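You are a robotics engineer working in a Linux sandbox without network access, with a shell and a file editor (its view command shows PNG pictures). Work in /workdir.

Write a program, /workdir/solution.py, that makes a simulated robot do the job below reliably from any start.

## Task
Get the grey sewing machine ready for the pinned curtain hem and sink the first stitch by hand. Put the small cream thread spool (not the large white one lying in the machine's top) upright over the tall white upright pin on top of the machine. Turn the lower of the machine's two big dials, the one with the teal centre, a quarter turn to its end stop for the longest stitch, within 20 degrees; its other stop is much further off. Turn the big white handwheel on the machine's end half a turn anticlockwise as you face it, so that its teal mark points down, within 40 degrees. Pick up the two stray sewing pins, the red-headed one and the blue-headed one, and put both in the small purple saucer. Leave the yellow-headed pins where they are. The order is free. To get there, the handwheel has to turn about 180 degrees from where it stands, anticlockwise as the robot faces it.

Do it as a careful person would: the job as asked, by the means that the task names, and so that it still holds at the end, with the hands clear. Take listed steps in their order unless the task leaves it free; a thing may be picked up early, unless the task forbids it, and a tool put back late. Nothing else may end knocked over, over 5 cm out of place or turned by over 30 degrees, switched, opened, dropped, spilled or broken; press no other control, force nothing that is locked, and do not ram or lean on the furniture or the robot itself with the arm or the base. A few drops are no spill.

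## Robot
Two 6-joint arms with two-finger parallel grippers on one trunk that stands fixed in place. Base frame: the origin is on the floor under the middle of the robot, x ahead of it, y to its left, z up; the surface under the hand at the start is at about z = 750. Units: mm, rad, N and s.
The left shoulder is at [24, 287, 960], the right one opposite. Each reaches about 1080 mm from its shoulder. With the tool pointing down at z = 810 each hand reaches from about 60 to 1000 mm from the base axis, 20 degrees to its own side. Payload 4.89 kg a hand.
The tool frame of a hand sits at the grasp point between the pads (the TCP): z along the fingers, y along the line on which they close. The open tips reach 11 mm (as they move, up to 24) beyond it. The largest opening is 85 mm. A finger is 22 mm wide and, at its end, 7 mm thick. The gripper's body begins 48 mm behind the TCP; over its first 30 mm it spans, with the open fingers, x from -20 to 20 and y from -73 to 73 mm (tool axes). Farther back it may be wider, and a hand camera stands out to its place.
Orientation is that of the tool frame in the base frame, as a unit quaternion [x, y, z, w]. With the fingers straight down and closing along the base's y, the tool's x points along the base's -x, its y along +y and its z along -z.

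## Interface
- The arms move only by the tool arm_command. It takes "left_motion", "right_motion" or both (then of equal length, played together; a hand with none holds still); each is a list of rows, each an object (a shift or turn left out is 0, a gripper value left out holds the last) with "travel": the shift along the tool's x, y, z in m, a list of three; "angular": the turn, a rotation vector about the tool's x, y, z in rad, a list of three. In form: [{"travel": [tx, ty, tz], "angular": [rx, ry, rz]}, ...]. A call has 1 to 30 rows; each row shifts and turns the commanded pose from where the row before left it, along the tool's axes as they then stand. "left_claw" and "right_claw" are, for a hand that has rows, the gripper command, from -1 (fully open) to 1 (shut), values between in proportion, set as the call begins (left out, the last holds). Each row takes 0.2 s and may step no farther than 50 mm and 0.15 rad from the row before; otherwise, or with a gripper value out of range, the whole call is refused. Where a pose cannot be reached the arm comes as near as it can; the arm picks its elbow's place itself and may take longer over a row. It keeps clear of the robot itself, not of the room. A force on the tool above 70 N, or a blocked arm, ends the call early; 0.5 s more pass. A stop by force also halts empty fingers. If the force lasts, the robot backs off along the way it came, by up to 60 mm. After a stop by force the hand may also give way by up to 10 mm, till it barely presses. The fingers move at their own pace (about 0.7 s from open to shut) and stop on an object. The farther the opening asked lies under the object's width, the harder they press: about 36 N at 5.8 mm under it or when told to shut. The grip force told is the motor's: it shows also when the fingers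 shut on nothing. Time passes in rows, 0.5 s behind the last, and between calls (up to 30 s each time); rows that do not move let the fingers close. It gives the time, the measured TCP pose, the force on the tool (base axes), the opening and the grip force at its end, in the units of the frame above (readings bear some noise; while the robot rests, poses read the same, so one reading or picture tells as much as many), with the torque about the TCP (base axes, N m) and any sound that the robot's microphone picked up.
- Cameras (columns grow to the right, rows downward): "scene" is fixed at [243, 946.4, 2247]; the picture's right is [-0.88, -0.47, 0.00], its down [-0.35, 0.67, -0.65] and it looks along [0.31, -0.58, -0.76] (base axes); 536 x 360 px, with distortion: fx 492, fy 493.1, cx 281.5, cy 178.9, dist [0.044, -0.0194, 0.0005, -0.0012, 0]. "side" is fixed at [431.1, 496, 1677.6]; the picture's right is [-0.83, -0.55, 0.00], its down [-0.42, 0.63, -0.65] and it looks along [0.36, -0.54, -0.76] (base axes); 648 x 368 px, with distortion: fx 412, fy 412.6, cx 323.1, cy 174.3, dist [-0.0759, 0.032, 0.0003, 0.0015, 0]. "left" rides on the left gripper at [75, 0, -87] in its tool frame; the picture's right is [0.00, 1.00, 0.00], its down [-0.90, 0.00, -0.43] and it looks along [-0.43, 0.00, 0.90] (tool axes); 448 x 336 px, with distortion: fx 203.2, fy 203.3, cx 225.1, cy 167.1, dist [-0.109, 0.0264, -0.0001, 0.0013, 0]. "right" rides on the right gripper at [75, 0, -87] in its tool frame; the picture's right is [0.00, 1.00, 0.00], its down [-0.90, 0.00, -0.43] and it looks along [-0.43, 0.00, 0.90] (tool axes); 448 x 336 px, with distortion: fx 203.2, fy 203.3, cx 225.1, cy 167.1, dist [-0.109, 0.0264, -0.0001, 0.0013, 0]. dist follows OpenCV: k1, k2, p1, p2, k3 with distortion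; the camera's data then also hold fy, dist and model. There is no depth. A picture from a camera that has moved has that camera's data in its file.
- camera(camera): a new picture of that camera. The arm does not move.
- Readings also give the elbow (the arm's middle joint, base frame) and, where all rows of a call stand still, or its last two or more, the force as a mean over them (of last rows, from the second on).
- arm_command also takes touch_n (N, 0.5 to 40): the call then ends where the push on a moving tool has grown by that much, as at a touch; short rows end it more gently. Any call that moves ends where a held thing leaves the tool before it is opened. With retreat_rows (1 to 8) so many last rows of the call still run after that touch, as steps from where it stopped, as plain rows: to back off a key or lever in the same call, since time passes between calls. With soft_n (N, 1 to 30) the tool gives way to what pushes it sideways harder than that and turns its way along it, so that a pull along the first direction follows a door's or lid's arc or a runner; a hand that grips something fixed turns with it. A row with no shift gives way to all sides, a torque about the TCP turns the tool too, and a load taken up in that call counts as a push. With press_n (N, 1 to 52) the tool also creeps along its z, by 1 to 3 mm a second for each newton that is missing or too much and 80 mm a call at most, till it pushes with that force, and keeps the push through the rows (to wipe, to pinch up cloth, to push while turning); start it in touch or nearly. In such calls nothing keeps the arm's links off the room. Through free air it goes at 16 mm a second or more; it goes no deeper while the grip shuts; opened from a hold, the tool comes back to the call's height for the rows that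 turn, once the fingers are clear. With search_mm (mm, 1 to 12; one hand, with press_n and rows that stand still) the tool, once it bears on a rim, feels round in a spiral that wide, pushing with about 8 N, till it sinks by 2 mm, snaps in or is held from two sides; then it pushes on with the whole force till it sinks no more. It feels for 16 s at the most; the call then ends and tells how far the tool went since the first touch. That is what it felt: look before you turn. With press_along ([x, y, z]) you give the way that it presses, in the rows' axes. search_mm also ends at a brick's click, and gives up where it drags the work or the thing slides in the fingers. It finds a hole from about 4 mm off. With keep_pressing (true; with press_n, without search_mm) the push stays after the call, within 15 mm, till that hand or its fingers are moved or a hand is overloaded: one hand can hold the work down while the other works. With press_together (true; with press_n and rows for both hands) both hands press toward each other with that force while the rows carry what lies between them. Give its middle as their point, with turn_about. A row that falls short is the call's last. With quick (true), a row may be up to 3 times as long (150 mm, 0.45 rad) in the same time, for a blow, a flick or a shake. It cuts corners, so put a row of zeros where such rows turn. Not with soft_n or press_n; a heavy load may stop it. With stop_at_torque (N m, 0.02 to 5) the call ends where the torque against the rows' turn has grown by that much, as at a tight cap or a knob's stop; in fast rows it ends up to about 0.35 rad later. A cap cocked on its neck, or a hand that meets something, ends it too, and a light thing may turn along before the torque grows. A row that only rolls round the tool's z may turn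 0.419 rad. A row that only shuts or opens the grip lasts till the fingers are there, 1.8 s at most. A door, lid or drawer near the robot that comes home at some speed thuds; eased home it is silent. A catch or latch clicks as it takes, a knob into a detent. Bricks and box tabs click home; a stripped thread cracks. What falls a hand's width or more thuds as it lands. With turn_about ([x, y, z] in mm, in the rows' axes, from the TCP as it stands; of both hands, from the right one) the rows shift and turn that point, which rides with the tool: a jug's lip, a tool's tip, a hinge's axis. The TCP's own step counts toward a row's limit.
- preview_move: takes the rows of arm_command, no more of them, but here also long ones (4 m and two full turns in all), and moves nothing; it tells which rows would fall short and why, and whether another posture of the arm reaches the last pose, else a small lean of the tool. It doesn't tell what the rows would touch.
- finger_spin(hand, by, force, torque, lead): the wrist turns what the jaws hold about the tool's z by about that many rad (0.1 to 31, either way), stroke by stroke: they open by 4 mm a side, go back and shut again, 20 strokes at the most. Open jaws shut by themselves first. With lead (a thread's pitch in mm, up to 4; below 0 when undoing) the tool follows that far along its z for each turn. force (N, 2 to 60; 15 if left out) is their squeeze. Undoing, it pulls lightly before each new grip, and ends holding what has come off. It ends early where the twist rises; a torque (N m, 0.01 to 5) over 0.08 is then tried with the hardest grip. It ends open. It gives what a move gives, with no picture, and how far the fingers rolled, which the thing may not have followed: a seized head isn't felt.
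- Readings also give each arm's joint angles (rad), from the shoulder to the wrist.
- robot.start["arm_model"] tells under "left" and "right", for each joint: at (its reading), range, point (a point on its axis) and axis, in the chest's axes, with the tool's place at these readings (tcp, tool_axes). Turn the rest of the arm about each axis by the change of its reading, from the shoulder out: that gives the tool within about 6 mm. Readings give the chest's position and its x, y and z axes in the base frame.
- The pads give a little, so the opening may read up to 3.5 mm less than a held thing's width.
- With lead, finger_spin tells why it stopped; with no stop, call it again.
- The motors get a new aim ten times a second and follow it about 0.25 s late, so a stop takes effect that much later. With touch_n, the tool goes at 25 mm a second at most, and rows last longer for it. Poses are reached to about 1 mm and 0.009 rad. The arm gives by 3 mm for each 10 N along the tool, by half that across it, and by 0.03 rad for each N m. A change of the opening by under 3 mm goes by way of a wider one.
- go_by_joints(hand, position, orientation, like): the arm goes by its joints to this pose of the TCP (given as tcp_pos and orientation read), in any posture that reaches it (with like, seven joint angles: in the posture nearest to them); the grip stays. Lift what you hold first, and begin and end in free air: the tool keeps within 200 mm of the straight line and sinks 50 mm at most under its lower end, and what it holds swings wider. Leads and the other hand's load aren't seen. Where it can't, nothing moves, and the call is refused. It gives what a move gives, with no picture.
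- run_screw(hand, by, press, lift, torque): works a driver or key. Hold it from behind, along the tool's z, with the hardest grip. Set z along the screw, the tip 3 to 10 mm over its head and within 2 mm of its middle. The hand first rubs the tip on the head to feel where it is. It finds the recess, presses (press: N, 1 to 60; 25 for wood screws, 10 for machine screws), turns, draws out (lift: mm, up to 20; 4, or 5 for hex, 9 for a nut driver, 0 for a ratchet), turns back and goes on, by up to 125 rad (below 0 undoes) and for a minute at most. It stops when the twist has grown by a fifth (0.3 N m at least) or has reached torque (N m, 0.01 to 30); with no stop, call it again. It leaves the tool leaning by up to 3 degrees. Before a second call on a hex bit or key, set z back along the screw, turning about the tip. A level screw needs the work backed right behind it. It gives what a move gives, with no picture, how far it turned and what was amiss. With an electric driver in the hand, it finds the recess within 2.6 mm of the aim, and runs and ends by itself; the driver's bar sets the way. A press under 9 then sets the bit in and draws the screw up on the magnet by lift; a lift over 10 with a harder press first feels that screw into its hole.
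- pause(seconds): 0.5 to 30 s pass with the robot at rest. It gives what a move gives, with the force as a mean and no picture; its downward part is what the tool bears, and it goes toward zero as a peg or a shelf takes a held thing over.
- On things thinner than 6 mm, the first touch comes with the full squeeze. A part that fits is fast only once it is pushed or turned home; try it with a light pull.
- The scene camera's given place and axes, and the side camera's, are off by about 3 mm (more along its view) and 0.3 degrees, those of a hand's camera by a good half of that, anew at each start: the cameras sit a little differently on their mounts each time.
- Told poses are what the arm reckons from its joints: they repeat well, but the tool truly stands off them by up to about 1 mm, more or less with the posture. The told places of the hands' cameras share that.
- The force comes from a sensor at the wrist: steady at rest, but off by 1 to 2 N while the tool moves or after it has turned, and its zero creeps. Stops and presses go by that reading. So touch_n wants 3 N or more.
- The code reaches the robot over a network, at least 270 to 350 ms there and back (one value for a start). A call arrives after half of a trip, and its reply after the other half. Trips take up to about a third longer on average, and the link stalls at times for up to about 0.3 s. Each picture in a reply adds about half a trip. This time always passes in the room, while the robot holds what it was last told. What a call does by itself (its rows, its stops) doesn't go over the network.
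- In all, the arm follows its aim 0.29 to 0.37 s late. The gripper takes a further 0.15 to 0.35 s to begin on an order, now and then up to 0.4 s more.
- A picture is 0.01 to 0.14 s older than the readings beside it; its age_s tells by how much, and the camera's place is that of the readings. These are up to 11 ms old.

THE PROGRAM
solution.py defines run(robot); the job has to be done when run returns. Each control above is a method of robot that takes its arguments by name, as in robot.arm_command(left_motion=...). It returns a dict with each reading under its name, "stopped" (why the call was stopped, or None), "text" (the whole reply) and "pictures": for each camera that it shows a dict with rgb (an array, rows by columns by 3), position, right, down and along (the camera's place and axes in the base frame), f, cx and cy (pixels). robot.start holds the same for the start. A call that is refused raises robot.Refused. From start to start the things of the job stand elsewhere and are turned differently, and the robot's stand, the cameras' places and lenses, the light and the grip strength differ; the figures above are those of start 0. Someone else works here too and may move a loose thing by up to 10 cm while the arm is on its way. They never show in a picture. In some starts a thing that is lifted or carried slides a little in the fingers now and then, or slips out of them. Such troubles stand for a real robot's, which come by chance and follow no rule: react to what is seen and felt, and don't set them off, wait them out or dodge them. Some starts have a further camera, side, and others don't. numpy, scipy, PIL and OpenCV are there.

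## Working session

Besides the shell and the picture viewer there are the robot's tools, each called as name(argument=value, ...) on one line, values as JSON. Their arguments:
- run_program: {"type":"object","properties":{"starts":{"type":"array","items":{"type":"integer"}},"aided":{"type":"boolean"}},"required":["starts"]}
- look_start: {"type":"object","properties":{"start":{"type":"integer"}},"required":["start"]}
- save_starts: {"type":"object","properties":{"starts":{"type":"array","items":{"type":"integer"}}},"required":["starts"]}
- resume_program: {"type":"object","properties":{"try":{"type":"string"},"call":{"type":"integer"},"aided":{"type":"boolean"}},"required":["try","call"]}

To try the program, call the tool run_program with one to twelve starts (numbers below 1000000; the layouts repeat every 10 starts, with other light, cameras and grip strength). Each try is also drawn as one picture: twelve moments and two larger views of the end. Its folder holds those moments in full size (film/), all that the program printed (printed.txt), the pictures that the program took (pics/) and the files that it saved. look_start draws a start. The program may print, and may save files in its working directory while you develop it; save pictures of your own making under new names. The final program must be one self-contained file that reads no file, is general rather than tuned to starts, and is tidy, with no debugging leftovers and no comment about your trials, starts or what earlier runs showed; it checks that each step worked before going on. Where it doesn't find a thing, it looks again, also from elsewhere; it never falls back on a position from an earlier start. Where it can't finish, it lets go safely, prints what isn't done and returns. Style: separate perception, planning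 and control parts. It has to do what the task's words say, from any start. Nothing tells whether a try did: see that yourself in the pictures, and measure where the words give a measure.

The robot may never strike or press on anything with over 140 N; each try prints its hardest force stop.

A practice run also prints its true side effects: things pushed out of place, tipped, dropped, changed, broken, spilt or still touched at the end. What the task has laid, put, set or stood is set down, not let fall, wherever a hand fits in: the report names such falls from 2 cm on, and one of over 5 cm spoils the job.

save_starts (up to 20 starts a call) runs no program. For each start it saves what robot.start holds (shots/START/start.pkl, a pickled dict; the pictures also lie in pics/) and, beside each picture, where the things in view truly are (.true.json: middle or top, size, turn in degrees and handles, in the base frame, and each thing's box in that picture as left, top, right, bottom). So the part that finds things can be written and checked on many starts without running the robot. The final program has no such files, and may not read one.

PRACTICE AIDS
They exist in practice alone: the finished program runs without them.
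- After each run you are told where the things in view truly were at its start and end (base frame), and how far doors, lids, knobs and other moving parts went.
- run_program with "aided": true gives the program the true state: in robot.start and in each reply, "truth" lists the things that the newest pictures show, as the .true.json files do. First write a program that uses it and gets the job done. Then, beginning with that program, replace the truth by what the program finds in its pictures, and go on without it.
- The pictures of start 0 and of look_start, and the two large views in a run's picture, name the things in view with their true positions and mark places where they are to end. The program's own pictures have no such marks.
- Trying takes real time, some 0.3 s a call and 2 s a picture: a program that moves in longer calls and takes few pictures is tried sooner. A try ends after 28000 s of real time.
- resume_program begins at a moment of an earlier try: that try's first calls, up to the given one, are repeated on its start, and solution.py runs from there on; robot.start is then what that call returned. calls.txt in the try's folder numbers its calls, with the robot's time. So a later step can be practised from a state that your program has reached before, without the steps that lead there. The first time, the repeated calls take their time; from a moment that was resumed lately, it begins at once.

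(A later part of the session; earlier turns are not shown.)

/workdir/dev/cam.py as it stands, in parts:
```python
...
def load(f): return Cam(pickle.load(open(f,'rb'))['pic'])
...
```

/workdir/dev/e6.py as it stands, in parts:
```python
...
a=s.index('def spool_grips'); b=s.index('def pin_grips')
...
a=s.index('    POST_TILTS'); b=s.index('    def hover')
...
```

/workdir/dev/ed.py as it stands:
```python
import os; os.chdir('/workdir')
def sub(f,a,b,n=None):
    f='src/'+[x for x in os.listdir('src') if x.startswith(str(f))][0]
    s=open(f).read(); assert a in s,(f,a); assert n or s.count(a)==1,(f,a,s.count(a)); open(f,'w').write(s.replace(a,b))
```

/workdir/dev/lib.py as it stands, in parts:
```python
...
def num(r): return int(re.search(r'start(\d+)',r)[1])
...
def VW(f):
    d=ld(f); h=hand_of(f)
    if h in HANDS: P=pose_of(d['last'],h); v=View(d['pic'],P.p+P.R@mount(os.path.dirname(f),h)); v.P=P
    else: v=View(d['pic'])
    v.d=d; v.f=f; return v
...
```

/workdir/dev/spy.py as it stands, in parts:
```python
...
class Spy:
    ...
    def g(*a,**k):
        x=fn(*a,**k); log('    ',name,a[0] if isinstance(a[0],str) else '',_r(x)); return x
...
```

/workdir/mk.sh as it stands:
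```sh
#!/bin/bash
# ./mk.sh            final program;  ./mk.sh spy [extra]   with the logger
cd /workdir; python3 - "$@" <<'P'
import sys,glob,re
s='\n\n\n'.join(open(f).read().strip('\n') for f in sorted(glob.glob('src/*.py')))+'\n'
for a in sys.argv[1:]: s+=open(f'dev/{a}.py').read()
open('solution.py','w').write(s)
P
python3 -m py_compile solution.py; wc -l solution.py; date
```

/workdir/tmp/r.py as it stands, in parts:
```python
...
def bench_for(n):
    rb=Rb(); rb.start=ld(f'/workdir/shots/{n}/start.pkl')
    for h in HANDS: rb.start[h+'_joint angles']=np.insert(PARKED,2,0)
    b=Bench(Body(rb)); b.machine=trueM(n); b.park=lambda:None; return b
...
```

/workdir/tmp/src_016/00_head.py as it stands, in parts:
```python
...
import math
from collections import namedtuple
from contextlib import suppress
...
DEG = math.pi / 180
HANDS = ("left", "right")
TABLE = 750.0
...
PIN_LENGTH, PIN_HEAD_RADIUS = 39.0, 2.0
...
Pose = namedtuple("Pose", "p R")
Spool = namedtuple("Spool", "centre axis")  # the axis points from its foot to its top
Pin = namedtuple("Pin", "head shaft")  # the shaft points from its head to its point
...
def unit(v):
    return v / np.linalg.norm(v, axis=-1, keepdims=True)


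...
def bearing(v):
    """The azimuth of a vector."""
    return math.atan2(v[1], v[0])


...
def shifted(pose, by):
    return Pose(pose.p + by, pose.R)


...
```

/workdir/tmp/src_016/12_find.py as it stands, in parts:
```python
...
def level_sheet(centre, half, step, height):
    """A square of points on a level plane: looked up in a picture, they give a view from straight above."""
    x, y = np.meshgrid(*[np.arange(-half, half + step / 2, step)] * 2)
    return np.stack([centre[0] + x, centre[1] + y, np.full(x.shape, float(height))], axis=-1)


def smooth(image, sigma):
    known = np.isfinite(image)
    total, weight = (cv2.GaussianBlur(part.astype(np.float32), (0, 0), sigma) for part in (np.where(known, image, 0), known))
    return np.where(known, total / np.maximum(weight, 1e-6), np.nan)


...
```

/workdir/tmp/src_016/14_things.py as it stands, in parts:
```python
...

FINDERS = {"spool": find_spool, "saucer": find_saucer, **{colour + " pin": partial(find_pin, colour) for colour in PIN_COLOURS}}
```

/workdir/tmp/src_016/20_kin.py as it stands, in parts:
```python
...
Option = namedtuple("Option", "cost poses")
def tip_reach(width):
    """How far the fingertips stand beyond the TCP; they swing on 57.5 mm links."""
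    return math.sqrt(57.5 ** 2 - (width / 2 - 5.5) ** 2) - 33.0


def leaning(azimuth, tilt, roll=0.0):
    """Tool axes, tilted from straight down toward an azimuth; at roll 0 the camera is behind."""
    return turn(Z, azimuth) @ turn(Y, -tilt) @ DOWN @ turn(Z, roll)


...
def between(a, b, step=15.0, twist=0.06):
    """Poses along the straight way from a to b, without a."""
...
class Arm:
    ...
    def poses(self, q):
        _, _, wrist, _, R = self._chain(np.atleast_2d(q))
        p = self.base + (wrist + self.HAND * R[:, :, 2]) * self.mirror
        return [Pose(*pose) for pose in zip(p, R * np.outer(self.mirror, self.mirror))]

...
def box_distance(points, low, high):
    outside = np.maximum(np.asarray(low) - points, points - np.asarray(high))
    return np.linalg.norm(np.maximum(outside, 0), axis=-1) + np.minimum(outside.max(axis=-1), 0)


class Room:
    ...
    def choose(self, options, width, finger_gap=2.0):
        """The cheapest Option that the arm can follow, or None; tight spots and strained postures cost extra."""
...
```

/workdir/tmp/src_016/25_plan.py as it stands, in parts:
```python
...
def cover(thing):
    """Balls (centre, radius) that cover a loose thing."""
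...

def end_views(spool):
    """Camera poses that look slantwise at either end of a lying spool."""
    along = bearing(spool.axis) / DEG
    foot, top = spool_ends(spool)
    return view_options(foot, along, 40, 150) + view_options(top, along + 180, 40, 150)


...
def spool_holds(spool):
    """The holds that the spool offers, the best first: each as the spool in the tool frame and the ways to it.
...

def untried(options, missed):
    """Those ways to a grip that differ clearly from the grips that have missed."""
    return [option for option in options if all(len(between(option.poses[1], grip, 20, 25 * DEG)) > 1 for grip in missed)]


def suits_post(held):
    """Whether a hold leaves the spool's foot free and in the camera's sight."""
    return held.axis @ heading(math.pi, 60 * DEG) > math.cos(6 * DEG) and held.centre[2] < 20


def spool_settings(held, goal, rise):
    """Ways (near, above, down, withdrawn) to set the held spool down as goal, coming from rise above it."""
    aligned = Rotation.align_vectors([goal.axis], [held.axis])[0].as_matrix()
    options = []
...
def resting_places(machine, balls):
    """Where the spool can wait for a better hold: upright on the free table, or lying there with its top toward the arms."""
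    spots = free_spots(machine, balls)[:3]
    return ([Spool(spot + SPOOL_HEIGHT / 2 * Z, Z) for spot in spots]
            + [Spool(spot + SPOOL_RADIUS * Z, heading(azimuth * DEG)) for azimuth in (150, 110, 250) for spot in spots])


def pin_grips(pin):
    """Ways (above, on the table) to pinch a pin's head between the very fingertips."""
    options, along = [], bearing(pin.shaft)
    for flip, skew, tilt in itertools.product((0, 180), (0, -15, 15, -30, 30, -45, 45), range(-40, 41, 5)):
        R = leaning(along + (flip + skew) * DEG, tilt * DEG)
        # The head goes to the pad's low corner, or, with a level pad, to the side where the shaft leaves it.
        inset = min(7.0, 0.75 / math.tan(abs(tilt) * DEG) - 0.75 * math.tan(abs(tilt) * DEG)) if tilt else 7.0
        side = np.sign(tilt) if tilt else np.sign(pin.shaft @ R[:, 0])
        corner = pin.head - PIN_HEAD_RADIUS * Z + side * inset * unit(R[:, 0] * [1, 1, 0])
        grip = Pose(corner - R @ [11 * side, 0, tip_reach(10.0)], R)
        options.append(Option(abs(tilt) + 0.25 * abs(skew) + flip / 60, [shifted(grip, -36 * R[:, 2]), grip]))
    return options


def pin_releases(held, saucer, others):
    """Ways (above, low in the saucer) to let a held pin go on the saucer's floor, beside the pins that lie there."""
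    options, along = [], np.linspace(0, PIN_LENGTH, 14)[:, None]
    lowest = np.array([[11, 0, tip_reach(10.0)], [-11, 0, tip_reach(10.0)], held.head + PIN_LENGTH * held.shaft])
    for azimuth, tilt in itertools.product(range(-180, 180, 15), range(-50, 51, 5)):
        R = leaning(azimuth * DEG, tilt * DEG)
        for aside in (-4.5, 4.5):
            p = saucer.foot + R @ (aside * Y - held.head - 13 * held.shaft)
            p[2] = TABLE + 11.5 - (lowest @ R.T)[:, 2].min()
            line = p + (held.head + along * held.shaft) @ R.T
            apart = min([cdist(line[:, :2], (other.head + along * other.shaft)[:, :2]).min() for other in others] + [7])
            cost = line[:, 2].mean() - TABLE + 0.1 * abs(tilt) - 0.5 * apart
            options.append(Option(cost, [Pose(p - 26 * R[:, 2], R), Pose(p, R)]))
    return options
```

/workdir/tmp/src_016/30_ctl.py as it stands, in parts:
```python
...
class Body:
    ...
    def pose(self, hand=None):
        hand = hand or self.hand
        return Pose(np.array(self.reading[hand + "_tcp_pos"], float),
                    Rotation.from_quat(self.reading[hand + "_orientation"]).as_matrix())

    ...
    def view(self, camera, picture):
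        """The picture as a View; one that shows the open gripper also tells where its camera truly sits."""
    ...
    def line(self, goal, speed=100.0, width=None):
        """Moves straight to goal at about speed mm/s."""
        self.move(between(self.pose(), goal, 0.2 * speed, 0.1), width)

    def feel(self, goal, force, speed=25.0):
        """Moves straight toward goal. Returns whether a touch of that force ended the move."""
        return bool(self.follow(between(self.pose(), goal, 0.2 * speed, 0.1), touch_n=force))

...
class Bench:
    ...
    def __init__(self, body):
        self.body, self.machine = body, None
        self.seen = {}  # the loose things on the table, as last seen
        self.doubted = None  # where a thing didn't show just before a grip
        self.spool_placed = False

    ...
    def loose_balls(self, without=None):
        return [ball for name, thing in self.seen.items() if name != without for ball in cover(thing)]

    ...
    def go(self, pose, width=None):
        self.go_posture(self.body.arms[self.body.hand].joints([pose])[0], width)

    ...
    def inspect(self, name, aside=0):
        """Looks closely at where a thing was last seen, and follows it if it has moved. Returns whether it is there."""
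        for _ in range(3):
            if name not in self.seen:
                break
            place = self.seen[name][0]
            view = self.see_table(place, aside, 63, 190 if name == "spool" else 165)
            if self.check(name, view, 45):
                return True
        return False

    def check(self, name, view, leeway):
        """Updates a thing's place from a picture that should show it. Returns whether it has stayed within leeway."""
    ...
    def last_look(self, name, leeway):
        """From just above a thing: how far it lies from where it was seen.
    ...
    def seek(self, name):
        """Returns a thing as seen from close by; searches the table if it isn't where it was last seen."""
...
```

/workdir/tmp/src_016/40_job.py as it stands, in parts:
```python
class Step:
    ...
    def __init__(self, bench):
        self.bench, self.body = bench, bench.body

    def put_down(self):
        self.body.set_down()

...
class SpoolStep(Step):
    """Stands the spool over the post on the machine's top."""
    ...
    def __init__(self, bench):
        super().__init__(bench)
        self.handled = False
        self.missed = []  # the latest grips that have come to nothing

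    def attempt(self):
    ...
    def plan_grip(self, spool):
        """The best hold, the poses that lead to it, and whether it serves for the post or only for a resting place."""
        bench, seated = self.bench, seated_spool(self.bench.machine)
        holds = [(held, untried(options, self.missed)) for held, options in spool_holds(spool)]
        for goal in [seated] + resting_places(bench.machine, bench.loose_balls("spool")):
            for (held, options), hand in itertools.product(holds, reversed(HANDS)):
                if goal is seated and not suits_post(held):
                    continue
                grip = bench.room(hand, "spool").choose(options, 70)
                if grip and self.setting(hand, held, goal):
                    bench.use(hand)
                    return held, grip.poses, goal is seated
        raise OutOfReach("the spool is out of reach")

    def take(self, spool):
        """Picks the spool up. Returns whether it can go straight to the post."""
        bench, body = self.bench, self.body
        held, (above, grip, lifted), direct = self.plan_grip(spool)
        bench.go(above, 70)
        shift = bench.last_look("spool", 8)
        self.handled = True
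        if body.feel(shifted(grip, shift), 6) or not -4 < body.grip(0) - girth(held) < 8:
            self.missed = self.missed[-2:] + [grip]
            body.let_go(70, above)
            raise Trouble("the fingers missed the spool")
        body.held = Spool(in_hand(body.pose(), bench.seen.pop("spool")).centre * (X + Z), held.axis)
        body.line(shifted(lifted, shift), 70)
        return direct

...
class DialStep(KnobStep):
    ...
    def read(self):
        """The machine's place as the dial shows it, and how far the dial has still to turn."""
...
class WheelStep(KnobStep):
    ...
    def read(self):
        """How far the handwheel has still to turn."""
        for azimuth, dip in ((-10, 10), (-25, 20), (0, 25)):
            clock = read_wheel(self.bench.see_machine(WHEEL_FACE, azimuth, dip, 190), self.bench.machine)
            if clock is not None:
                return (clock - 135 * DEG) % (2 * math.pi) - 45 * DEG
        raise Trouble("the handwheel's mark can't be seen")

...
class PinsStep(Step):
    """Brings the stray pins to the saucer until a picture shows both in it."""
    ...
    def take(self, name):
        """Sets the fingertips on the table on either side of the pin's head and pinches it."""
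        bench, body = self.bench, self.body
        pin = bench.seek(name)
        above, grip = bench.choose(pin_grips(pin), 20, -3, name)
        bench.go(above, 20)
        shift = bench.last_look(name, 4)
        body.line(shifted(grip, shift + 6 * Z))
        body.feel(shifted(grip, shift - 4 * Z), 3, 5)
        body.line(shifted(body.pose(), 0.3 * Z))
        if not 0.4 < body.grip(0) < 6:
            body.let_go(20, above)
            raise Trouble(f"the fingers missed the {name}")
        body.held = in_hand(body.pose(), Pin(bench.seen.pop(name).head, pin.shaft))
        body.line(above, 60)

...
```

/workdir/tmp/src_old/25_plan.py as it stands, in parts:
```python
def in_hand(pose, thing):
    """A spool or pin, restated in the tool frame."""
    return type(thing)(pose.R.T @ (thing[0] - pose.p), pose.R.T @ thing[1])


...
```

View /workdir/tmp/z.png

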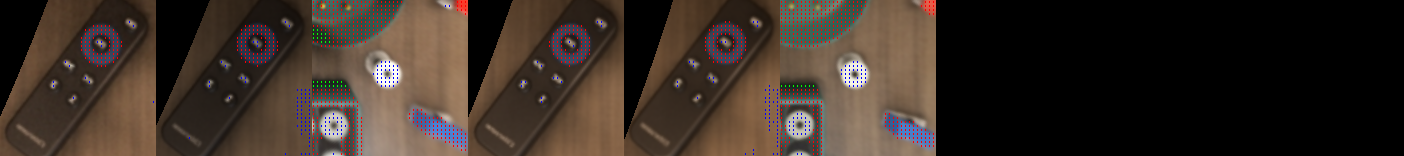

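```bash
cd /workdir; cat > tmp/ed1.py <<'E'
exec(open('/workdir/dev/ed.py').read())
sub(14,'''FINDERS = {''','''def find_clutter(view, centre, balls):
    """Places about centre where something else shows than the bare table and the thing that the balls cover."""
    sheet = level_sheet(centre, 57, 3.0, TABLE + 15)
    tones = view.tones(sheet)
    tones -= np.nanmedian(tones, axis=(0, 1))
    odd = (tones.std(axis=-1) > 0.14) | (tones.mean(axis=-1) > 0.5)
    for middle, radius in balls:
        odd &= np.linalg.norm(np.cross(middle - view.eye, unit(sheet - view.eye)), axis=-1) > radius + 2
    return sheet[smooth(1.0 * odd, 0.8) > 0.5]


FINDERS = {''')
sub(25,'''def untried(options, missed):
    """Those ways to a grip that differ clearly from the grips that have missed."""
    return [option for option in options if all(len(between(option.poses[1], grip, 20, 25 * DEG)) > 1 for grip in missed)]


''','')
sub(25,'''def end_views(spool):''','''def untried(options, missed):
    """Those ways to a grip that differ clearly from the grips that have missed."""
    return [option for option in options if all(len(between(option.poses[1], grip, 20, 25 * DEG)) > 1 for grip in missed)]


def avoiding(options, clutter, width, most=math.inf):
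    """Ways to a grip, the dearer the more the open fingers crowd the clutter; those that do so by over most are left out."""
    corner = np.array([11, width / 2 + 10, tip_reach(width)])
    crowding = [6 - box_distance((clutter - grip.p) @ grip.R, -corner, corner).min(initial=6) for _, (_, grip, *_) in options]
    return [Option(option.cost + 8 * depth, option.poses) for option, depth in zip(options, crowding) if depth <= most]


def end_views(spool):''')
sub(25,'''    """Ways (above, on the table) to pinch a pin's head between the very fingertips."""
    options, along = [], bearing(pin.shaft)
    for flip, skew, tilt in itertools.product((0, 180), (0, -15, 15, -30, 30, -45, 45), range(-40, 41, 5)):
''','''    """Ways (above, on the table) to pinch a pin between the very fingertips: by its head or, at need, back along its shaft."""
    options, along = [], bearing(pin.shaft)
    pinches = [(0, skew) for skew in range(-45, 46, 15)] + [(12, 0), (22, 0)]
    for (back, skew), flip, tilt in itertools.product(pinches, (0, 180), range(-40, 41, 5)):
''')
sub(25,"# The head goes to the pad's low corner, or,","# The pinched spot goes to the pad's low corner or,")
sub(25,"corner = pin.head - PIN_HEAD_RADIUS * Z +","corner = pin.head + back * pin.shaft - PIN_HEAD_RADIUS * Z +")
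sub(25,"Option(abs(tilt) + 0.25 * abs(skew) + flip / 60,","Option(abs(tilt) + 0.25 * abs(skew) + 2 * back + flip / 60,")
sub(30,'''        self.doubted = None  # where''','''        self.clutter = np.empty((0, 3))  # what stands about the thing that was last inspected
        self.doubted = None  # where''')
sub(30,'''            if self.check(name, view, 45):
''','''            if self.check(name, view, 45):
                self.clutter = find_clutter(view, self.seen[name][0], cover(self.seen[name]))
''')
sub(40,'''        self.bench, self.body = bench, bench.body

''','''        self.bench, self.body = bench, bench.body
        self.missed = deque(maxlen=3)  # the latest grips that have come to nothing

''')
sub('00','from collections import namedtuple','from collections import deque, namedtuple')
sub(40,'''        self.missed = []  # the latest grips that have come to nothing
''','')
sub(40,"self.missed = self.missed[-2:] + [grip]","self.missed.append(grip)")
sub(40,'''        holds = [(held, untried(options, self.missed)) for held, options in spool_holds(spool)]
        for goal in [seated] + resting_places(bench.machine, bench.loose_balls("spool")):
            for (held, options), hand in itertools.product(holds, reversed(HANDS)):
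''','''        goals = [seated] + resting_places(bench.machine, bench.loose_balls("spool"))
        for crowding in (3, math.inf):
            holds = [(held, avoiding(untried(options, self.missed), bench.clutter, 70, crowding)) for held, options in spool_holds(spool)]
            for goal, (held, options), hand in itertools.product(goals, holds, reversed(HANDS)):
''')
sub(40,'''        """Sets the fingertips on the table on either side of the pin's head and pinches it."""
        bench, body = self.bench, self.body
        pin = bench.seek(name)
        above, grip = bench.choose(pin_grips(pin), 20, -3, name)
        bench.go(above, 20)
        shift = bench.last_look(name, 4)
        body.line(shifted(grip, shift + 6 * Z))
        body.feel(shifted(grip, shift - 4 * Z), 3, 5)
        body.line(shifted(body.pose(), 0.3 * Z))
        if not 0.4 < body.grip(0) < 6:
''','''        """Sets the fingertips on the table on either side of the pin and pinches it."""
        bench, body = self.bench, self.body
        pin = bench.seek(name)
        above, grip = bench.choose(avoiding(untried(pin_grips(pin), self.missed), bench.clutter, 20), 20, -3, name)
        bench.go(above, 20)
        shift = bench.last_look(name, 4)
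        if not body.feel(shifted(grip, shift + 6 * Z), 4):
            body.feel(shifted(grip, shift - 4 * Z), 3, 5)
        body.line(shifted(body.pose(), 0.3 * Z))
        if not 0.4 < body.grip(0) < 6:
            self.missed.append(grip)
''')
E
python3 tmp/ed1.py; cat > dev/shaft.py <<'E'

# practice only: shaft grips alone
_pg=pin_grips
def pin_grips(pin): return _pg(pin)[7*34:]
for _c in(DialStep,WheelStep,SpoolStep): _c.carry_out=lambda s:'-'
PinsStep.tries=3
_p2=print
def print(*a):
    if not a[0].endswith('-'): _p2(*a)
E
./mk.sh spy shaft; cat tmp/r.py
```

```text
1660 solution.py
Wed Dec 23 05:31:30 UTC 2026
import sys,time; sys.path[:0]=['/workdir/dev','/workdir/tmp']
from lib import *
class Rb: pass
def bench_for(n):
    rb=Rb(); rb.start=ld(f'/workdir/shots/{n}/start.pkl')
    for h in HANDS: rb.start[h+'_joint angles']=np.insert(PARKED,2,0)
    b=Bench(Body(rb)); b.machine=trueM(n); b.park=lambda:None; return b
if __name__=='__main__':
  b=bench_for(0); S=SpoolStep(b)
  for x,y in[(914,-56),(797,-36),(784,270),(900,100),(700,-100),(830,-110),(950,250),(650,100)]:
    o=''
    for az in range(0,180,15):
        b.body.hand='right'; sp=Spool(np.array([x,y,764.5]),heading(az*DEG))
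        try:
            P,d=S.plan_grip(sp); h=S.holding(sp,P[1]); ok=d or any(b.room(b.body.hand).choose(spool_settings(h,s,20),60) for s in free_spots(b.machine,[]))
            o+=' %s%+03d%s'%(b.body.hand[0],round(-math.asin(h.axis[0])/DEG),'D' if d else 't' if ok else '!')
        except OutOfReach: o+=' -----'
    print(x,y,o)
```

run_program(starts=[30,31,32,34], aided=true)

```text
start 30: the program ran to its end; ended at 76 s after 42 calls; force stops 0; side effects: none; picture: runs/017_start30/film.png
truly, at the start (base frame, mm): thread spool middle [826.0, 1.0, 778.0], turned 138.0 degrees; upright spool pin top [822.0, -282.0, 1038.0], turned 170.0 degrees; stitch length dial middle [873.0, -191.0, 883.0], turned to 150.0 degrees (shut 0.0, open 240.0); handwheel middle [778.0, -239.0, 976.0], turned to 0.0 degrees (shut 0.0, open 360.0); small saucer middle [727.0, 45.0, 757.0], turned 98.0 degrees
truly, at the end (base frame, mm): thread spool middle [826.0, 1.0, 778.0], turned 138.0 degrees; upright spool pin top [822.0, -282.0, 1038.0], turned 170.0 degrees; stitch length dial middle [873.0, -191.0, 883.0], turned to 150.0 degrees (shut 0.0, open 240.0); handwheel middle [778.0, -239.0, 976.0], turned to 0.0 degrees (shut 0.0, open 360.0); loose pin middle [734.0, 47.0, 755.0], turned 165.0 degrees; small saucer middle [727.0, 45.0, 757.0], turned 98.0 degrees; loose pin middle [731.0, 41.0, 755.0], turned 166.0 degrees; monitor middle [585.0, -430.0, 962.0], turned 90.0 degrees; monitor power button middle [415.0, -395.0, 888.0], slid to -0.0 (shut 0.0, open 2.0)
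truly, parts that move: stitch length dial turns from 0 (shut) to 240 (open) degrees: 150 at the start, 150 to 150 on the way, 150 at the end; handwheel turns from 0 (shut) to 360 (open) degrees: 0 at the start, 0 to 0 on the way, 0 at the end; monitor power button slides from 0 (shut) to 2 (open) mm: -0 at the start, -0 to -0 on the way, -0 at the end; winder spindle turns from 0 (shut) to 360 (open) degrees: -0 at the start, -0 to -0 on the way, -0 at the end; stitch dial turns from 0 (shut) to 180 (open) degrees: 0 at the start, 0 to 0 on the way, 0 at the end; stitch width wheel turns from 0 (shut) to 100 (open) degrees: 50 at the start, 50 to 50 on the way, 50 at the end; power switch turns from -14 (shut) to 14 (open) degrees: 14 at the start, 14 to 14 on the way, 14 at the end; needle position wheel turns from 0 (shut) to 100 (open) degrees: 50 at the start, 50 to 50 on the way, 50 at the end
Done: both stray pins in the saucer

start 31: the program ran to its end; ended at 79 s after 42 calls; force stops 0; side effects: none; picture: runs/017_start31/film.png
truly, at the start (base frame, mm): thread spool middle [681.0, 14.0, 778.0], turned 91.0 degrees; upright spool pin top [722.0, -382.0, 1038.0], turned 170.0 degrees; stitch length dial middle [773.0, -291.0, 883.0], turned to 150.0 degrees (shut 0.0, open 240.0); handwheel middle [678.0, -339.0, 976.0], turned to 0.0 degrees (shut 0.0, open 360.0); small saucer middle [598.0, 104.0, 757.0], turned 163.0 degrees; winder spindle middle [728.0, -334.0, 1043.0], turned to -0.0 degrees (shut 0.0, open 360.0); monitor middle [485.0, -530.0, 962.0], turned 90.0 degrees
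truly, at the end (base frame, mm): thread spool middle [681.0, 14.0, 778.0], turned 91.0 degrees; upright spool pin top [722.0, -382.0, 1038.0], turned 170.0 degrees; stitch length dial middle [773.0, -291.0, 883.0], turned to 150.0 degrees (shut 0.0, open 240.0); handwheel middle [678.0, -339.0, 976.0], turned to 0.0 degrees (shut 0.0, open 360.0); loose pin middle [605.0, 108.0, 755.0], turned 166.0 degrees; small saucer middle [598.0, 104.0, 757.0], turned 163.0 degrees; loose pin middle [602.0, 99.0, 755.0], turned 164.0 degrees; monitor middle [485.0, -530.0, 962.0], turned 90.0 degrees
truly, parts that move: stitch length dial turns from 0 (shut) to 240 (open) degrees: 150 at the start, 150 to 150 on the way, 150 at the end; handwheel turns from 0 (shut) to 360 (open) degrees: 0 at the start, 0 to 0 on the way, 0 at the end; winder spindle turns from 0 (shut) to 360 (open) degrees: -0 at the start, -0 to -0 on the way, -0 at the end; stitch dial turns from 0 (shut) to 180 (open) degrees: 0 at the start, 0 to 0 on the way, 0 at the end; stitch width wheel turns from 0 (shut) to 100 (open) degrees: 50 at the start, 50 to 50 on the way, 50 at the end; needle position wheel turns from 0 (shut) to 100 (open) degrees: 50 at the start, 50 to 50 on the way, 50 at the end; speed slider slides from 0 (shut) to 44 (open) mm: 22 at the start, 22 to 22 on the way, 22 at the end; thread tension wheel turns from 0 (shut) to 100 (open) degrees: 50 at the start, 50 to 50 on the way, 50 at the end
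Done: both stray pins in the saucer

start 32: the program ran to its end; ended at 119 s after 67 calls; force stops 0; side effects: none; picture: runs/017_start32/film.png
truly, at the start (base frame, mm): thread spool middle [851.0, 134.0, 778.0], turned -130.0 degrees; upright spool pin top [772.0, -332.0, 1038.0], turned 170.0 degrees; stitch length dial middle [823.0, -241.0, 883.0], turned to 150.0 degrees (shut 0.0, open 240.0); handwheel middle [728.0, -289.0, 976.0], turned to 0.0 degrees (shut 0.0, open 360.0); small saucer middle [942.0, 225.0, 757.0], turned 69.0 degrees
truly, at the end (base frame, mm): thread spool middle [851.0, 134.0, 778.0], turned -130.0 degrees; upright spool pin top [772.0, -332.0, 1038.0], turned 170.0 degrees; stitch length dial middle [823.0, -241.0, 883.0], turned to 150.0 degrees (shut 0.0, open 240.0); handwheel middle [728.0, -289.0, 976.0], turned to 0.0 degrees (shut 0.0, open 360.0); loose pin middle [947.0, 231.0, 755.0], turned -180.0 degrees; small saucer middle [942.0, 225.0, 757.0], turned 69.0 degrees; loose pin middle [948.0, 220.0, 755.0], turned -180.0 degrees; monitor middle [535.0, -480.0, 962.0], turned 90.0 degrees
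truly, parts that move: stitch length dial turns from 0 (shut) to 240 (open) degrees: 150 at the start, 150 to 150 on the way, 150 at the end; handwheel turns from 0 (shut) to 360 (open) degrees: 0 at the start, 0 to 0 on the way, 0 at the end; winder spindle turns from 0 (shut) to 360 (open) degrees: -0 at the start, -0 to -0 on the way, -0 at the end; stitch dial turns from 0 (shut) to 180 (open) degrees: 0 at the start, 0 to 0 on the way, 0 at the end; stitch width wheel turns from 0 (shut) to 100 (open) degrees: 50 at the start, 50 to 50 on the way, 50 at the end; power switch turns from -14 (shut) to 14 (open) degrees: 14 at the start, 14 to 14 on the way, 14 at the end; needle position wheel turns from 0 (shut) to 100 (open) degrees: 50 at the start, 50 to 50 on the way, 50 at the end; speed slider slides from 0 (shut) to 44 (open) mm: 22 at the start, 22 to 22 on the way, 22 at the end
Working on both stray pins in the saucer: the fingers missed the blue pin
Done: both stray pins in the saucer

start 34: the program ran to its end; ended at 127 s after 71 calls; force stops 0; side effects: none; picture: runs/017_start34/film.png
truly, at the start (base frame, mm): thread spool middle [900.0, 200.0, 778.0], turned 48.0 degrees; upright spool pin top [822.0, -282.0, 1038.0], turned 170.0 degrees; stitch length dial middle [873.0, -191.0, 883.0], turned to 150.0 degrees (shut 0.0, open 240.0); handwheel middle [778.0, -239.0, 976.0], turned to 0.0 degrees (shut 0.0, open 360.0); small saucer middle [742.0, 144.0, 757.0], turned -125.0 degrees; monitor middle [585.0, -430.0, 962.0], turned 90.0 degrees; monitor power button middle [415.0, -395.0, 888.0], slid to -0.0 (shut 0.0, open 2.0)
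truly, at the end (base frame, mm): thread spool middle [900.0, 200.0, 778.0], turned 48.0 degrees; upright spool pin top [822.0, -282.0, 1038.0], turned 170.0 degrees; stitch length dial middle [873.0, -191.0, 883.0], turned to 150.0 degrees (shut 0.0, open 240.0); handwheel middle [778.0, -239.0, 976.0], turned to 0.0 degrees (shut 0.0, open 360.0); loose pin middle [747.0, 138.0, 755.0], turned 165.0 degrees; small saucer middle [742.0, 144.0, 757.0], turned -125.0 degrees; loose pin middle [748.0, 148.0, 755.0], turned 165.0 degrees; monitor middle [585.0, -430.0, 962.0], turned 90.0 degrees; monitor power button middle [415.0, -395.0, 888.0], slid to -0.0 (shut 0.0, open 2.0)
truly, parts that move: stitch length dial turns from 0 (shut) to 240 (open) degrees: 150 at the start, 150 to 150 on the way, 150 at the end; handwheel turns from 0 (shut) to 360 (open) degrees: 0 at the start, 0 to 0 on the way, 0 at the end; monitor power button slides from 0 (shut) to 2 (open) mm: -0 at the start, -0 to -0 on the way, -0 at the end; winder spindle turns from 0 (shut) to 360 (open) degrees: -0 at the start, -0 to -0 on the way, -0 at the end; stitch dial turns from 0 (shut) to 180 (open) degrees: 0 at the start, 0 to 0 on the way, 0 at the end; stitch width wheel turns from 0 (shut) to 100 (open) degrees: 50 at the start, 50 to 50 on the way, 50 at the end; needle position wheel turns from 0 (shut) to 100 (open) degrees: 50 at the start, 50 to 50 on the way, 50 at the end; thread tension wheel turns from 0 (shut) to 100 (open) degrees: 50 at the start, 50 to 50 on the way, 50 at the end
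Working on both stray pins in the saucer: it slipped from the fingers
Working on both stray pins in the saucer: it slipped from the fingers
Done: both stray pins in the saucer
```

```bash
cd /workdir/runs; for n in 30 31 32 34; do echo == $n; grep -E "PRINT|take.grip|lay_in_saucer.(go|feel)" 017_start$n/log.txt | sed 's/[TF] \[[^]]*\]//g; s/PRINT Working on both stray pins in the saucer//' | cut -c1-150; done; grep -E "blue pin|take" 017_start32/log.txt | sed 's/[TF] \[[^]]*\]//g' | cut -c1-110 | tail -32
```

```text
== 30
18 30.2 take.grip L 1 {'claw': 1.0} [793.0, 229.8, 774.1]   w 3.5 22.2  
20 34.1 lay_in_saucer.go L 6  [723.3, 49.7, 812.1]   w 3.5 22.6  
22 36.7 lay_in_saucer.feel L 6 {'touch_n': 3} [723.4, 49.8, 785.3]   w 3.5 22.3  
32 55.0 take.grip L 1 {'claw': 1.0} [769.2, 169.9, 774.6]   w 3.5 22.7  
34 61.5 lay_in_saucer.go L 20  [721.2, 41.9, 812.0]   w 3.5 23.2  
36 64.1 lay_in_saucer.feel L 6 {'touch_n': 3} [720.0, 43.7, 786.1]   w 3.5 22.8  
PRINT Done: both stray pins in the saucer
== 31
18 32.0 take.grip L 1 {'claw': 1.0} [795.5, 144.6, 773.1]   w 3.6 16.3  
20 36.4 lay_in_saucer.go L 8  [593.0, 110.1, 811.7]   w 3.6 17.3  
22 39.1 lay_in_saucer.feel L 6 {'touch_n': 3} [593.2, 110.2, 785.9]   w 3.6 17.0  
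32 58.3 take.grip L 1 {'claw': 1.0} [715.0, 107.2, 773.1]   w 3.6 16.7  
34 65.0 lay_in_saucer.go L 20  [590.5, 101.7, 812.0]   w 3.6 16.3  
36 67.8 lay_in_saucer.feel L 6 {'touch_n': 3} [590.5, 101.1, 786.2]   w 3.6 17.0  
PRINT Done: both stray pins in the saucer
== 32
26 44.5 take.grip L 1 {'claw': 1.0} [822.7, 231.0, 774.7]   w 3.6 39.5  
28 48.2 lay_in_saucer.go L 5  [937.0, 231.3, 812.3]   w 3.6 39.4  
30 51.0 lay_in_saucer.feel L 6 {'touch_n': 3} [936.1, 230.6, 786.2]   w 3.6 39.3  
40 69.9 take.grip L 1 {'claw': 1.0} [703.4, 145.7, 774.4]   w 0.0 32.1  
: the fingers missed the blue pin
57 99.2 take.grip L 1 {'claw': 1.0} [767.7, 201.5, 774.6]   w 3.6 39.4  
59 103.3 lay_in_saucer.go L 7  [935.9, 220.8, 811.2]   w 3.6 39.2  
61 106.0 lay_in_saucer.feel L 6 {'touch_n': 3} [936.5, 220.2, 786.7]   w 3.6 38.9  
PRINT Done: both stray pins in the saucer
== 34
18 32.8 take.grip L 1 {'claw': 1.0} [867.4, 131.0, 774.1]   w 3.6 15.9  
20 37.0 lay_in_saucer.go L 8  [764.5, 138.2, 811.2]   w 0.0 14.3 STOP 8 (left hand): the held thing left the tool 
: it slipped from the fingers
33 57.8 take.grip L 1 {'claw': 1.0} [837.5, 133.5, 774.3]   w 3.6 15.8  
35 61.9 lay_in_saucer.go L 6  [736.2, 140.9, 811.9]   w 3.6 15.8  
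37 64.6 lay_in_saucer.feel L 6 {'touch_n': 3} [735.7, 141.3, 786.1]   w 3.6 15.1  
47 82.2 take.grip L 1 {'claw': 1.0} [834.3, 236.3, 774.2]   w 3.6 16.4  
: it slipped from the fingers
61 106.3 take.grip L 1 {'claw': 1.0} [836.8, 259.2, 774.1]   w 3.6 16.1  
63 112.1 lay_in_saucer.go L 15  [738.3, 149.2, 811.8]   w 3.6 15.8  
65 114.9 lay_in_saucer.feel L 6 {'touch_n': 3} [737.8, 150.4, 786.2]   w 3.6 15.9  
PRINT Done: both stray pins in the saucer
27 46.2 take.line L 3  [822.3, 230.5, 810.3]   w 3.6 39.2  
33 57.9 take.seek.inspect.see.go L 14 {'claw': -1.0} [697.2, 143.1, 814.5]   w 85.1 0.0  
# take.seek.inspect.see 34 [('spool', [851.0, 134.0, 778.0], -130.0, 0), ('aucer', [942.0, 225.0, 757.0], 69.0
     blue pin  [[695.14, 144.85, 752.0], [1.0, 0.03, -0.0]]
35 61.0 take.go L 4 {'claw': 0.53} [703.4, 145.9, 810.7]   w 20.3 0.0  
# take.last_look 36 [('spool', [851.0, 134.0, 778.0], -130.0, 0), ('aucer', [942.0, 225.0, 757.0], 69.0, 0)]
     blue pin  [[695.54, 145.35, 752.0], [1.0, 0.02, -0.0]]
37 63.9 take.feel L 7 {'touch_n': 4} [703.4, 145.8, 780.6]   w 20.3 0.0  
38 66.9 take.feel L 11 {'touch_n': 3} [703.3, 145.6, 774.4]   w 20.3 0.1 STOP 10 (left hand): the force on the
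39 68.1 take.line L 1  [703.3, 145.6, 774.5]   w 20.3 0.1  
40 69.9 take.grip L 1 {'claw': 1.0} [703.4, 145.7, 774.4]   w 0.0 32.1  
41 71.7 take.let_go.grip L 1 {'claw': 0.53} [703.4, 145.7, 774.6]   w 20.0 0.0  
42 73.1 take.let_go.line L 2  [702.4, 144.8, 810.1]   w 20.0 0.0  
PRINT Working on both stray pins in the saucer: the fingers missed the blue pin
46 82.3 take.seek.inspect.see.go L 14 {'claw': -1.0} [697.8, 144.1, 814.3]   w 85.1 0.1  
# take.seek.inspect.see 47 [('spool', [851.0, 134.0, 778.0], -130.0, 0), ('aucer', [942.0, 225.0, 757.0], 69.0
     blue pin  None
     blue pin  None
48 84.6 take.seek.scan.see.go L 4 {'claw': -1.0} [691.1, 146.9, 881.9]   w 85.1 0.1  
# take.seek.scan.see 49 [('spool', [851.0, 134.0, 778.0], -130.0, 0), ('aucer', [942.0, 225.0, 757.0], 69.0, 0
     blue pin  [[759.75, 202.19, 752.0], [1.0, -0.07, -0.0]]
50 87.8 take.seek.inspect.see.go L 4 {'claw': -1.0} [762.1, 201.9, 812.6]   w 85.1 0.1  
# take.seek.inspect.see 51 [('spool', [851.0, 134.0, 778.0], -130.0, 0), ('aucer', [942.0, 225.0, 757.0], 69.0
     blue pin  [[760.92, 202.28, 752.0], [1.0, -0.05, -0.0]]
52 90.6 take.go L 3 {'claw': 0.53} [769.5, 201.7, 811.2]   w 20.3 0.1  
# take.last_look 53 [('spool', [851.0, 134.0, 778.0], -130.0, 0), ('aucer', [942.0, 225.0, 757.0], 69.0, 0)]
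     blue pin  [[760.1, 202.08, 752.0], [1.0, -0.05, -0.0]]
54 93.5 take.feel L 7 {'touch_n': 4} [768.2, 201.9, 780.1]   w 20.3 0.1  
55 96.2 take.feel L 10 {'touch_n': 3} [767.7, 201.3, 774.4]   w 20.3 0.1 STOP 9 (left hand): the force on the 
56 97.4 take.line L 1  [767.7, 201.3, 774.4]   w 20.3 0.1  
57 99.2 take.grip L 1 {'claw': 1.0} [767.7, 201.5, 774.6]   w 3.6 39.4  
58 100.8 take.line L 3  [769.1, 202.2, 811.1]   w 3.6 39.6  
```

```bash
cd /workdir; sed -i 's/7\*34/8*34/' dev/shaft.py; ./mk.sh spy shaft
```

```text
1660 solution.py
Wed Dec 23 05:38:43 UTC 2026
```

run_program(starts=[31,32], aided=true)

```text
start 31: the program ran to its end; ended at 101 s after 47 calls; force stops 0; side effects: none; picture: runs/018_start31/film.png
truly, at the start (base frame, mm): thread spool middle [681.0, 14.0, 778.0], turned 91.0 degrees; upright spool pin top [722.0, -382.0, 1038.0], turned 170.0 degrees; stitch length dial middle [773.0, -291.0, 883.0], turned to 150.0 degrees (shut 0.0, open 240.0); handwheel middle [678.0, -339.0, 976.0], turned to 0.0 degrees (shut 0.0, open 360.0); small saucer middle [598.0, 104.0, 757.0], turned 163.0 degrees; winder spindle middle [728.0, -334.0, 1043.0], turned to -0.0 degrees (shut 0.0, open 360.0); monitor middle [485.0, -530.0, 962.0], turned 90.0 degrees
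truly, at the end (base frame, mm): thread spool middle [681.0, 14.0, 778.0], turned 91.0 degrees; upright spool pin top [722.0, -382.0, 1038.0], turned 170.0 degrees; stitch length dial middle [773.0, -291.0, 883.0], turned to 150.0 degrees (shut 0.0, open 240.0); handwheel middle [678.0, -339.0, 976.0], turned to 0.0 degrees (shut 0.0, open 360.0); loose pin middle [806.0, 151.0, 751.0], turned -143.0 degrees; small saucer middle [598.0, 104.0, 757.0], turned 163.0 degrees; loose pin middle [705.0, 103.0, 751.0], turned 24.0 degrees; monitor middle [485.0, -530.0, 962.0], turned 90.0 degrees
truly, parts that move: stitch length dial turns from 0 (shut) to 240 (open) degrees: 150 at the start, 150 to 150 on the way, 150 at the end; handwheel turns from 0 (shut) to 360 (open) degrees: 0 at the start, 0 to 0 on the way, 0 at the end; winder spindle turns from 0 (shut) to 360 (open) degrees: -0 at the start, -0 to -0 on the way, -0 at the end; stitch dial turns from 0 (shut) to 180 (open) degrees: 0 at the start, 0 to 0 on the way, 0 at the end; stitch width wheel turns from 0 (shut) to 100 (open) degrees: 50 at the start, 50 to 50 on the way, 50 at the end; needle position wheel turns from 0 (shut) to 100 (open) degrees: 50 at the start, 50 to 50 on the way, 50 at the end; speed slider slides from 0 (shut) to 44 (open) mm: 22 at the start, 22 to 22 on the way, 22 at the end; remote button one slides from 0 (shut) to 2 (open) mm: -0 at the start, -0 to -0 on the way, -0 at the end
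Working on both stray pins in the saucer: the fingers missed the red pin
Working on both stray pins in the saucer: the fingers missed the red pin
Working on both stray pins in the saucer: the fingers missed the red pin
Not done: both stray pins in the saucer, since the fingers missed the red pin

start 32: the program ran to its end; ended at 102 s after 55 calls; force stops 0; side effects: none; picture: runs/018_start32/film.png
truly, at the start (base frame, mm): thread spool middle [851.0, 134.0, 778.0], turned -130.0 degrees; upright spool pin top [772.0, -332.0, 1038.0], turned 170.0 degrees; stitch length dial middle [823.0, -241.0, 883.0], turned to 150.0 degrees (shut 0.0, open 240.0); handwheel middle [728.0, -289.0, 976.0], turned to 0.0 degrees (shut 0.0, open 360.0); small saucer middle [942.0, 225.0, 757.0], turned 69.0 degrees
truly, at the end (base frame, mm): thread spool middle [851.0, 134.0, 778.0], turned -130.0 degrees; upright spool pin top [772.0, -332.0, 1038.0], turned 170.0 degrees; stitch length dial middle [823.0, -241.0, 883.0], turned to 150.0 degrees (shut 0.0, open 240.0); handwheel middle [728.0, -289.0, 976.0], turned to 0.0 degrees (shut 0.0, open 360.0); loose pin middle [829.0, 220.0, 751.0], turned 156.0 degrees; small saucer middle [942.0, 225.0, 757.0], turned 69.0 degrees; loose pin middle [714.0, 146.0, 751.0], turned -177.0 degrees; monitor middle [535.0, -480.0, 962.0], turned 90.0 degrees
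truly, parts that move: stitch length dial turns from 0 (shut) to 240 (open) degrees: 150 at the start, 150 to 150 on the way, 150 at the end; handwheel turns from 0 (shut) to 360 (open) degrees: 0 at the start, 0 to 0 on the way, 0 at the end; winder spindle turns from 0 (shut) to 360 (open) degrees: -0 at the start, -0 to -0 on the way, -0 at the end; stitch dial turns from 0 (shut) to 180 (open) degrees: 0 at the start, 0 to 0 on the way, 0 at the end; stitch width wheel turns from 0 (shut) to 100 (open) degrees: 50 at the start, 50 to 50 on the way, 50 at the end; power switch turns from -14 (shut) to 14 (open) degrees: 14 at the start, 14 to 14 on the way, 14 at the end; needle position wheel turns from 0 (shut) to 100 (open) degrees: 50 at the start, 50 to 50 on the way, 50 at the end; speed slider slides from 0 (shut) to 44 (open) mm: 22 at the start, 22 to 22 on the way, 22 at the end
Working on both stray pins in the saucer: the fingers missed the red pin
Working on both stray pins in the saucer: the fingers missed the red pin
Working on both stray pins in the saucer: the fingers missed the red pin
Not done: both stray pins in the saucer, since the fingers missed the red pin
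```

```bash
cd /workdir/runs; for n in 31 32; do echo == $n; grep -E "PRINT|take.grip|lay_in_saucer.(go|feel)" 018_start$n/log.txt | sed 's/[TF] \[[^]]*\]//g; s/PRINT Working on both stray pins in the saucer//' | cut -c1-150; done
```

```text
== 31
18 36.9 take.grip L 1 {'claw': 1.0} [803.3, 151.1, 774.2]   w 0.0 10.8  
: the fingers missed the red pin
31 64.6 take.grip L 1 {'claw': 1.0} [806.0, 152.1, 774.2]   w 0.0 11.0  
: the fingers missed the red pin
44 91.9 take.grip L 1 {'claw': 1.0} [811.1, 155.4, 776.0]   w 0.0 11.2  
: the fingers missed the red pin
PRINT Not done: both stray pins in the saucer, since the fingers missed the red pin
== 32
26 45.1 take.grip L 1 {'claw': 1.0} [832.4, 225.7, 775.8]   w 0.0 34.0  
: the fingers missed the red pin
39 68.9 take.grip L 1 {'claw': 1.0} [831.3, 226.2, 775.7]   w 0.0 34.1  
: the fingers missed the red pin
52 92.3 take.grip L 1 {'claw': 1.0} [830.9, 218.9, 777.8]   w 0.0 33.5  
: the fingers missed the red pin
PRINT Not done: both stray pins in the saucer, since the fingers missed the red pin
```

```bash
cd /workdir; cat > tmp/ed2.py <<'E'
exec(open('/workdir/dev/ed.py').read())
s=open('src/25_plan.py').read()
a=s.index('def pin_grips'); b=s.index('def pin_releases')
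s=s[:a]+'''def pin_grips(pin):
    """Ways (above, on the table) to pinch a pin's head between the very fingertips.

    The head goes a little way in from the pad's low corner or, with a level pad, from
    the side where the shaft leaves it; in a tight spot it goes to that pad's other edge.
    """
    pinches = [(abs(tilt), tilt, min(7.0, 1.5 / math.tan(2 * abs(tilt) * DEG))) for tilt in range(-40, 41, 5) if tilt]
    pinches += [(0, 0, 7.0), (8, 0, 20.0)]
    options = []
    for (cost, tilt, inset), flip, skew in itertools.product(pinches, (0, 180), range(-45, 46, 15)):
        R = leaning(bearing(pin.shaft) + (flip + skew) * DEG, tilt * DEG)
        side = np.sign(tilt or pin.shaft @ R[:, 0])
        corner = pin.head - PIN_HEAD_RADIUS * Z + side * inset * unit(R[:, 0] * (X + Y))
        grip = Pose(corner - R @ [11 * side, 0, tip_reach(10.0)], R)
        if inset * math.tan(abs(skew) * DEG) < 8:
            options.append(Option(cost + 0.25 * abs(skew) + flip / 60, [shifted(grip, -36 * R[:, 2]), grip]))
    return options


'''+s[b:]
open('src/25_plan.py','w').write(s)
E
python3 tmp/ed2.py; cd tmp; cat > e6.py <<'E'
from r import *
D=pickle.load(open('INS.pkl','rb'))
B={}
for f,n,th in D:
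    if n=='spool': continue
    k=num(f)%10
    if k not in B: B[k]=bench_for(k); B[k].body.hand='left'
    b=B[k]; v=VW(f); pin=Pin(th[0],unit(th[1])); cl=find_clutter(v,pin.head,cover(pin))
    g0=b.choose(pin_grips(pin),20,-3)[1]; opts=avoiding(pin_grips(pin),cl,20); g1=b.choose(opts,20,-3)[1]
    def cr(g): return round((avoiding([Option(0,[g,g])],cl,20)[0].cost)/8,1)
    def de(g):
        h=in_hand(g,pin); return 'head %s tilt %.0f skew %.0f'%(h.head.round(1),math.degrees(math.asin(g.R[2,0])),math.degrees(math.asin(h.shaft[1])))
    if cr(g0)>0: print(f[14:-9],len(cl),'|',cr(g0),de(g0),'->',cr(g1),de(g1))
E
time OMP_NUM_THREADS=1 python3 e6.py; cat > e7.py <<'E'
from r import *
D=pickle.load(open('INS.pkl','rb'))
B={}
for f,n,th in D:
    if n!='spool': continue
    k=num(f)%10
    if k not in B: B[k]=bench_for(k)
    b=B[k]; v=VW(f); sp=Spool(th[0],unit(th[1])); cl=find_clutter(v,sp.centre,cover(sp)); S=SpoolStep(b)
    near=np.linalg.norm(cl[:,:2]-sp.centre[:2],axis=1).min(initial=99)
    if near>50: continue
    o=[]
    for c in (cl[:0],cl):
        b.clutter=c; b.body.hand='right'; t=time.time()
        try: h,P,d=S.plan_grip(sp); o.append((h.axis.round(2).tolist(),round(bearing(P[1].R[:,2])/DEG),d,round(avoiding([Option(0,P)],cl,70)[0].cost/8,1),round(time.time()-t,1)))
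        except OutOfReach: o.append(('none',round(time.time()-t,1)))
    print(f[14:-9],len(cl),round(near),*o)
E
time OMP_NUM_THREADS=1 python3 e7.py
```

```text
014_start117/v087 340 | 12.9 head [-4.   0.  22.5] tilt 0 skew 0 -> 0.5 head [ 3.9 -0.  23.1] tilt -5 skew -45
016_start30/v161 370 | 16.7 head [ 4.  -0.  22.5] tilt 0 skew -0 -> 14.8 head [-9.  -0.  22.5] tilt 0 skew -0
016_start31/v028 439 | 16.1 head [-4.  -0.  22.5] tilt 0 skew 0 -> 1.2 head [ 9.   0.  22.5] tilt 0 skew -15
016_start31/v037 442 | 16.1 head [-4.   0.  22.5] tilt 0 skew 0 -> 1.2 head [ 9.   0.  22.5] tilt 0 skew -15
016_start31/v050 435 | 15.9 head [-4.  -0.  22.5] tilt 0 skew 0 -> 0.6 head [ 9.  -0.  22.5] tilt 0 skew -15
016_start31/v063 404 | 10.5 head [-4.  -0.  22.5] tilt 0 skew 0 -> 0.0 head [ 9.  -0.  22.5] tilt 0 skew 0
016_start31/v076 379 | 7.6 head [-4.  -0.  22.5] tilt 0 skew 0 -> 0.0 head [ 9.  -0.  22.5] tilt 0 skew 0
016_start31/v089 346 | 5.3 head [-4.   0.  22.5] tilt 0 skew 0 -> 0.0 head [ 3.9  0.  23.1] tilt -5 skew 0
016_start33/v044 312 | 7.5 head [-4.  -0.  22.5] tilt 0 skew 0 -> 0.0 head [ 9.  -0.  22.5] tilt 0 skew 0
010_start111/v095_ 250 39 ([0.0, 1.0, -0.0], -80, False, np.float64(8.3), 1.5) ([-0.82, 0.0, 0.57], -6, False, np.float64(0.0), 1.2)
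013_start23/v065_ 27 32 ([0.62, 0.0, 0.79], -2, False, np.float64(8.3), 1.4) ([0.62, 0.0, 0.79], -2, False, np.float64(8.3), 2.1)
013_start23/v081_ 6 38 ([0.82, -0.0, -0.57], -24, False, np.float64(0.0), 0.1) ([0.82, -0.0, -0.57], -24, False, np.float64(0.0), 0.1)
013_start28/v031_ 58 39 ('none', 1.7) ('none', 1.7)
013_start28/v038_ 26 40 ('none', 1.7) ('none', 1.7)
013_start28/v045_ 84 38 ('none', 1.6) ('none', 1.6)
013_start28/v052_ 28 39 ('none', 1.6) ('none', 1.6)
013_start28/v059_ 88 38 ('none', 1.5) ('none', 1.5)
013_start28/v066_ 24 42 ('none', 1.5) ('none', 1.5)
013_start28/v073_ 26 42 ('none', 1.6) ('none', 1.6)
real	0m6.141s
user	0m5.459s
sys	0m0.628s

real	0m30.762s
user	0m30.388s
sys	0m0.371s
```

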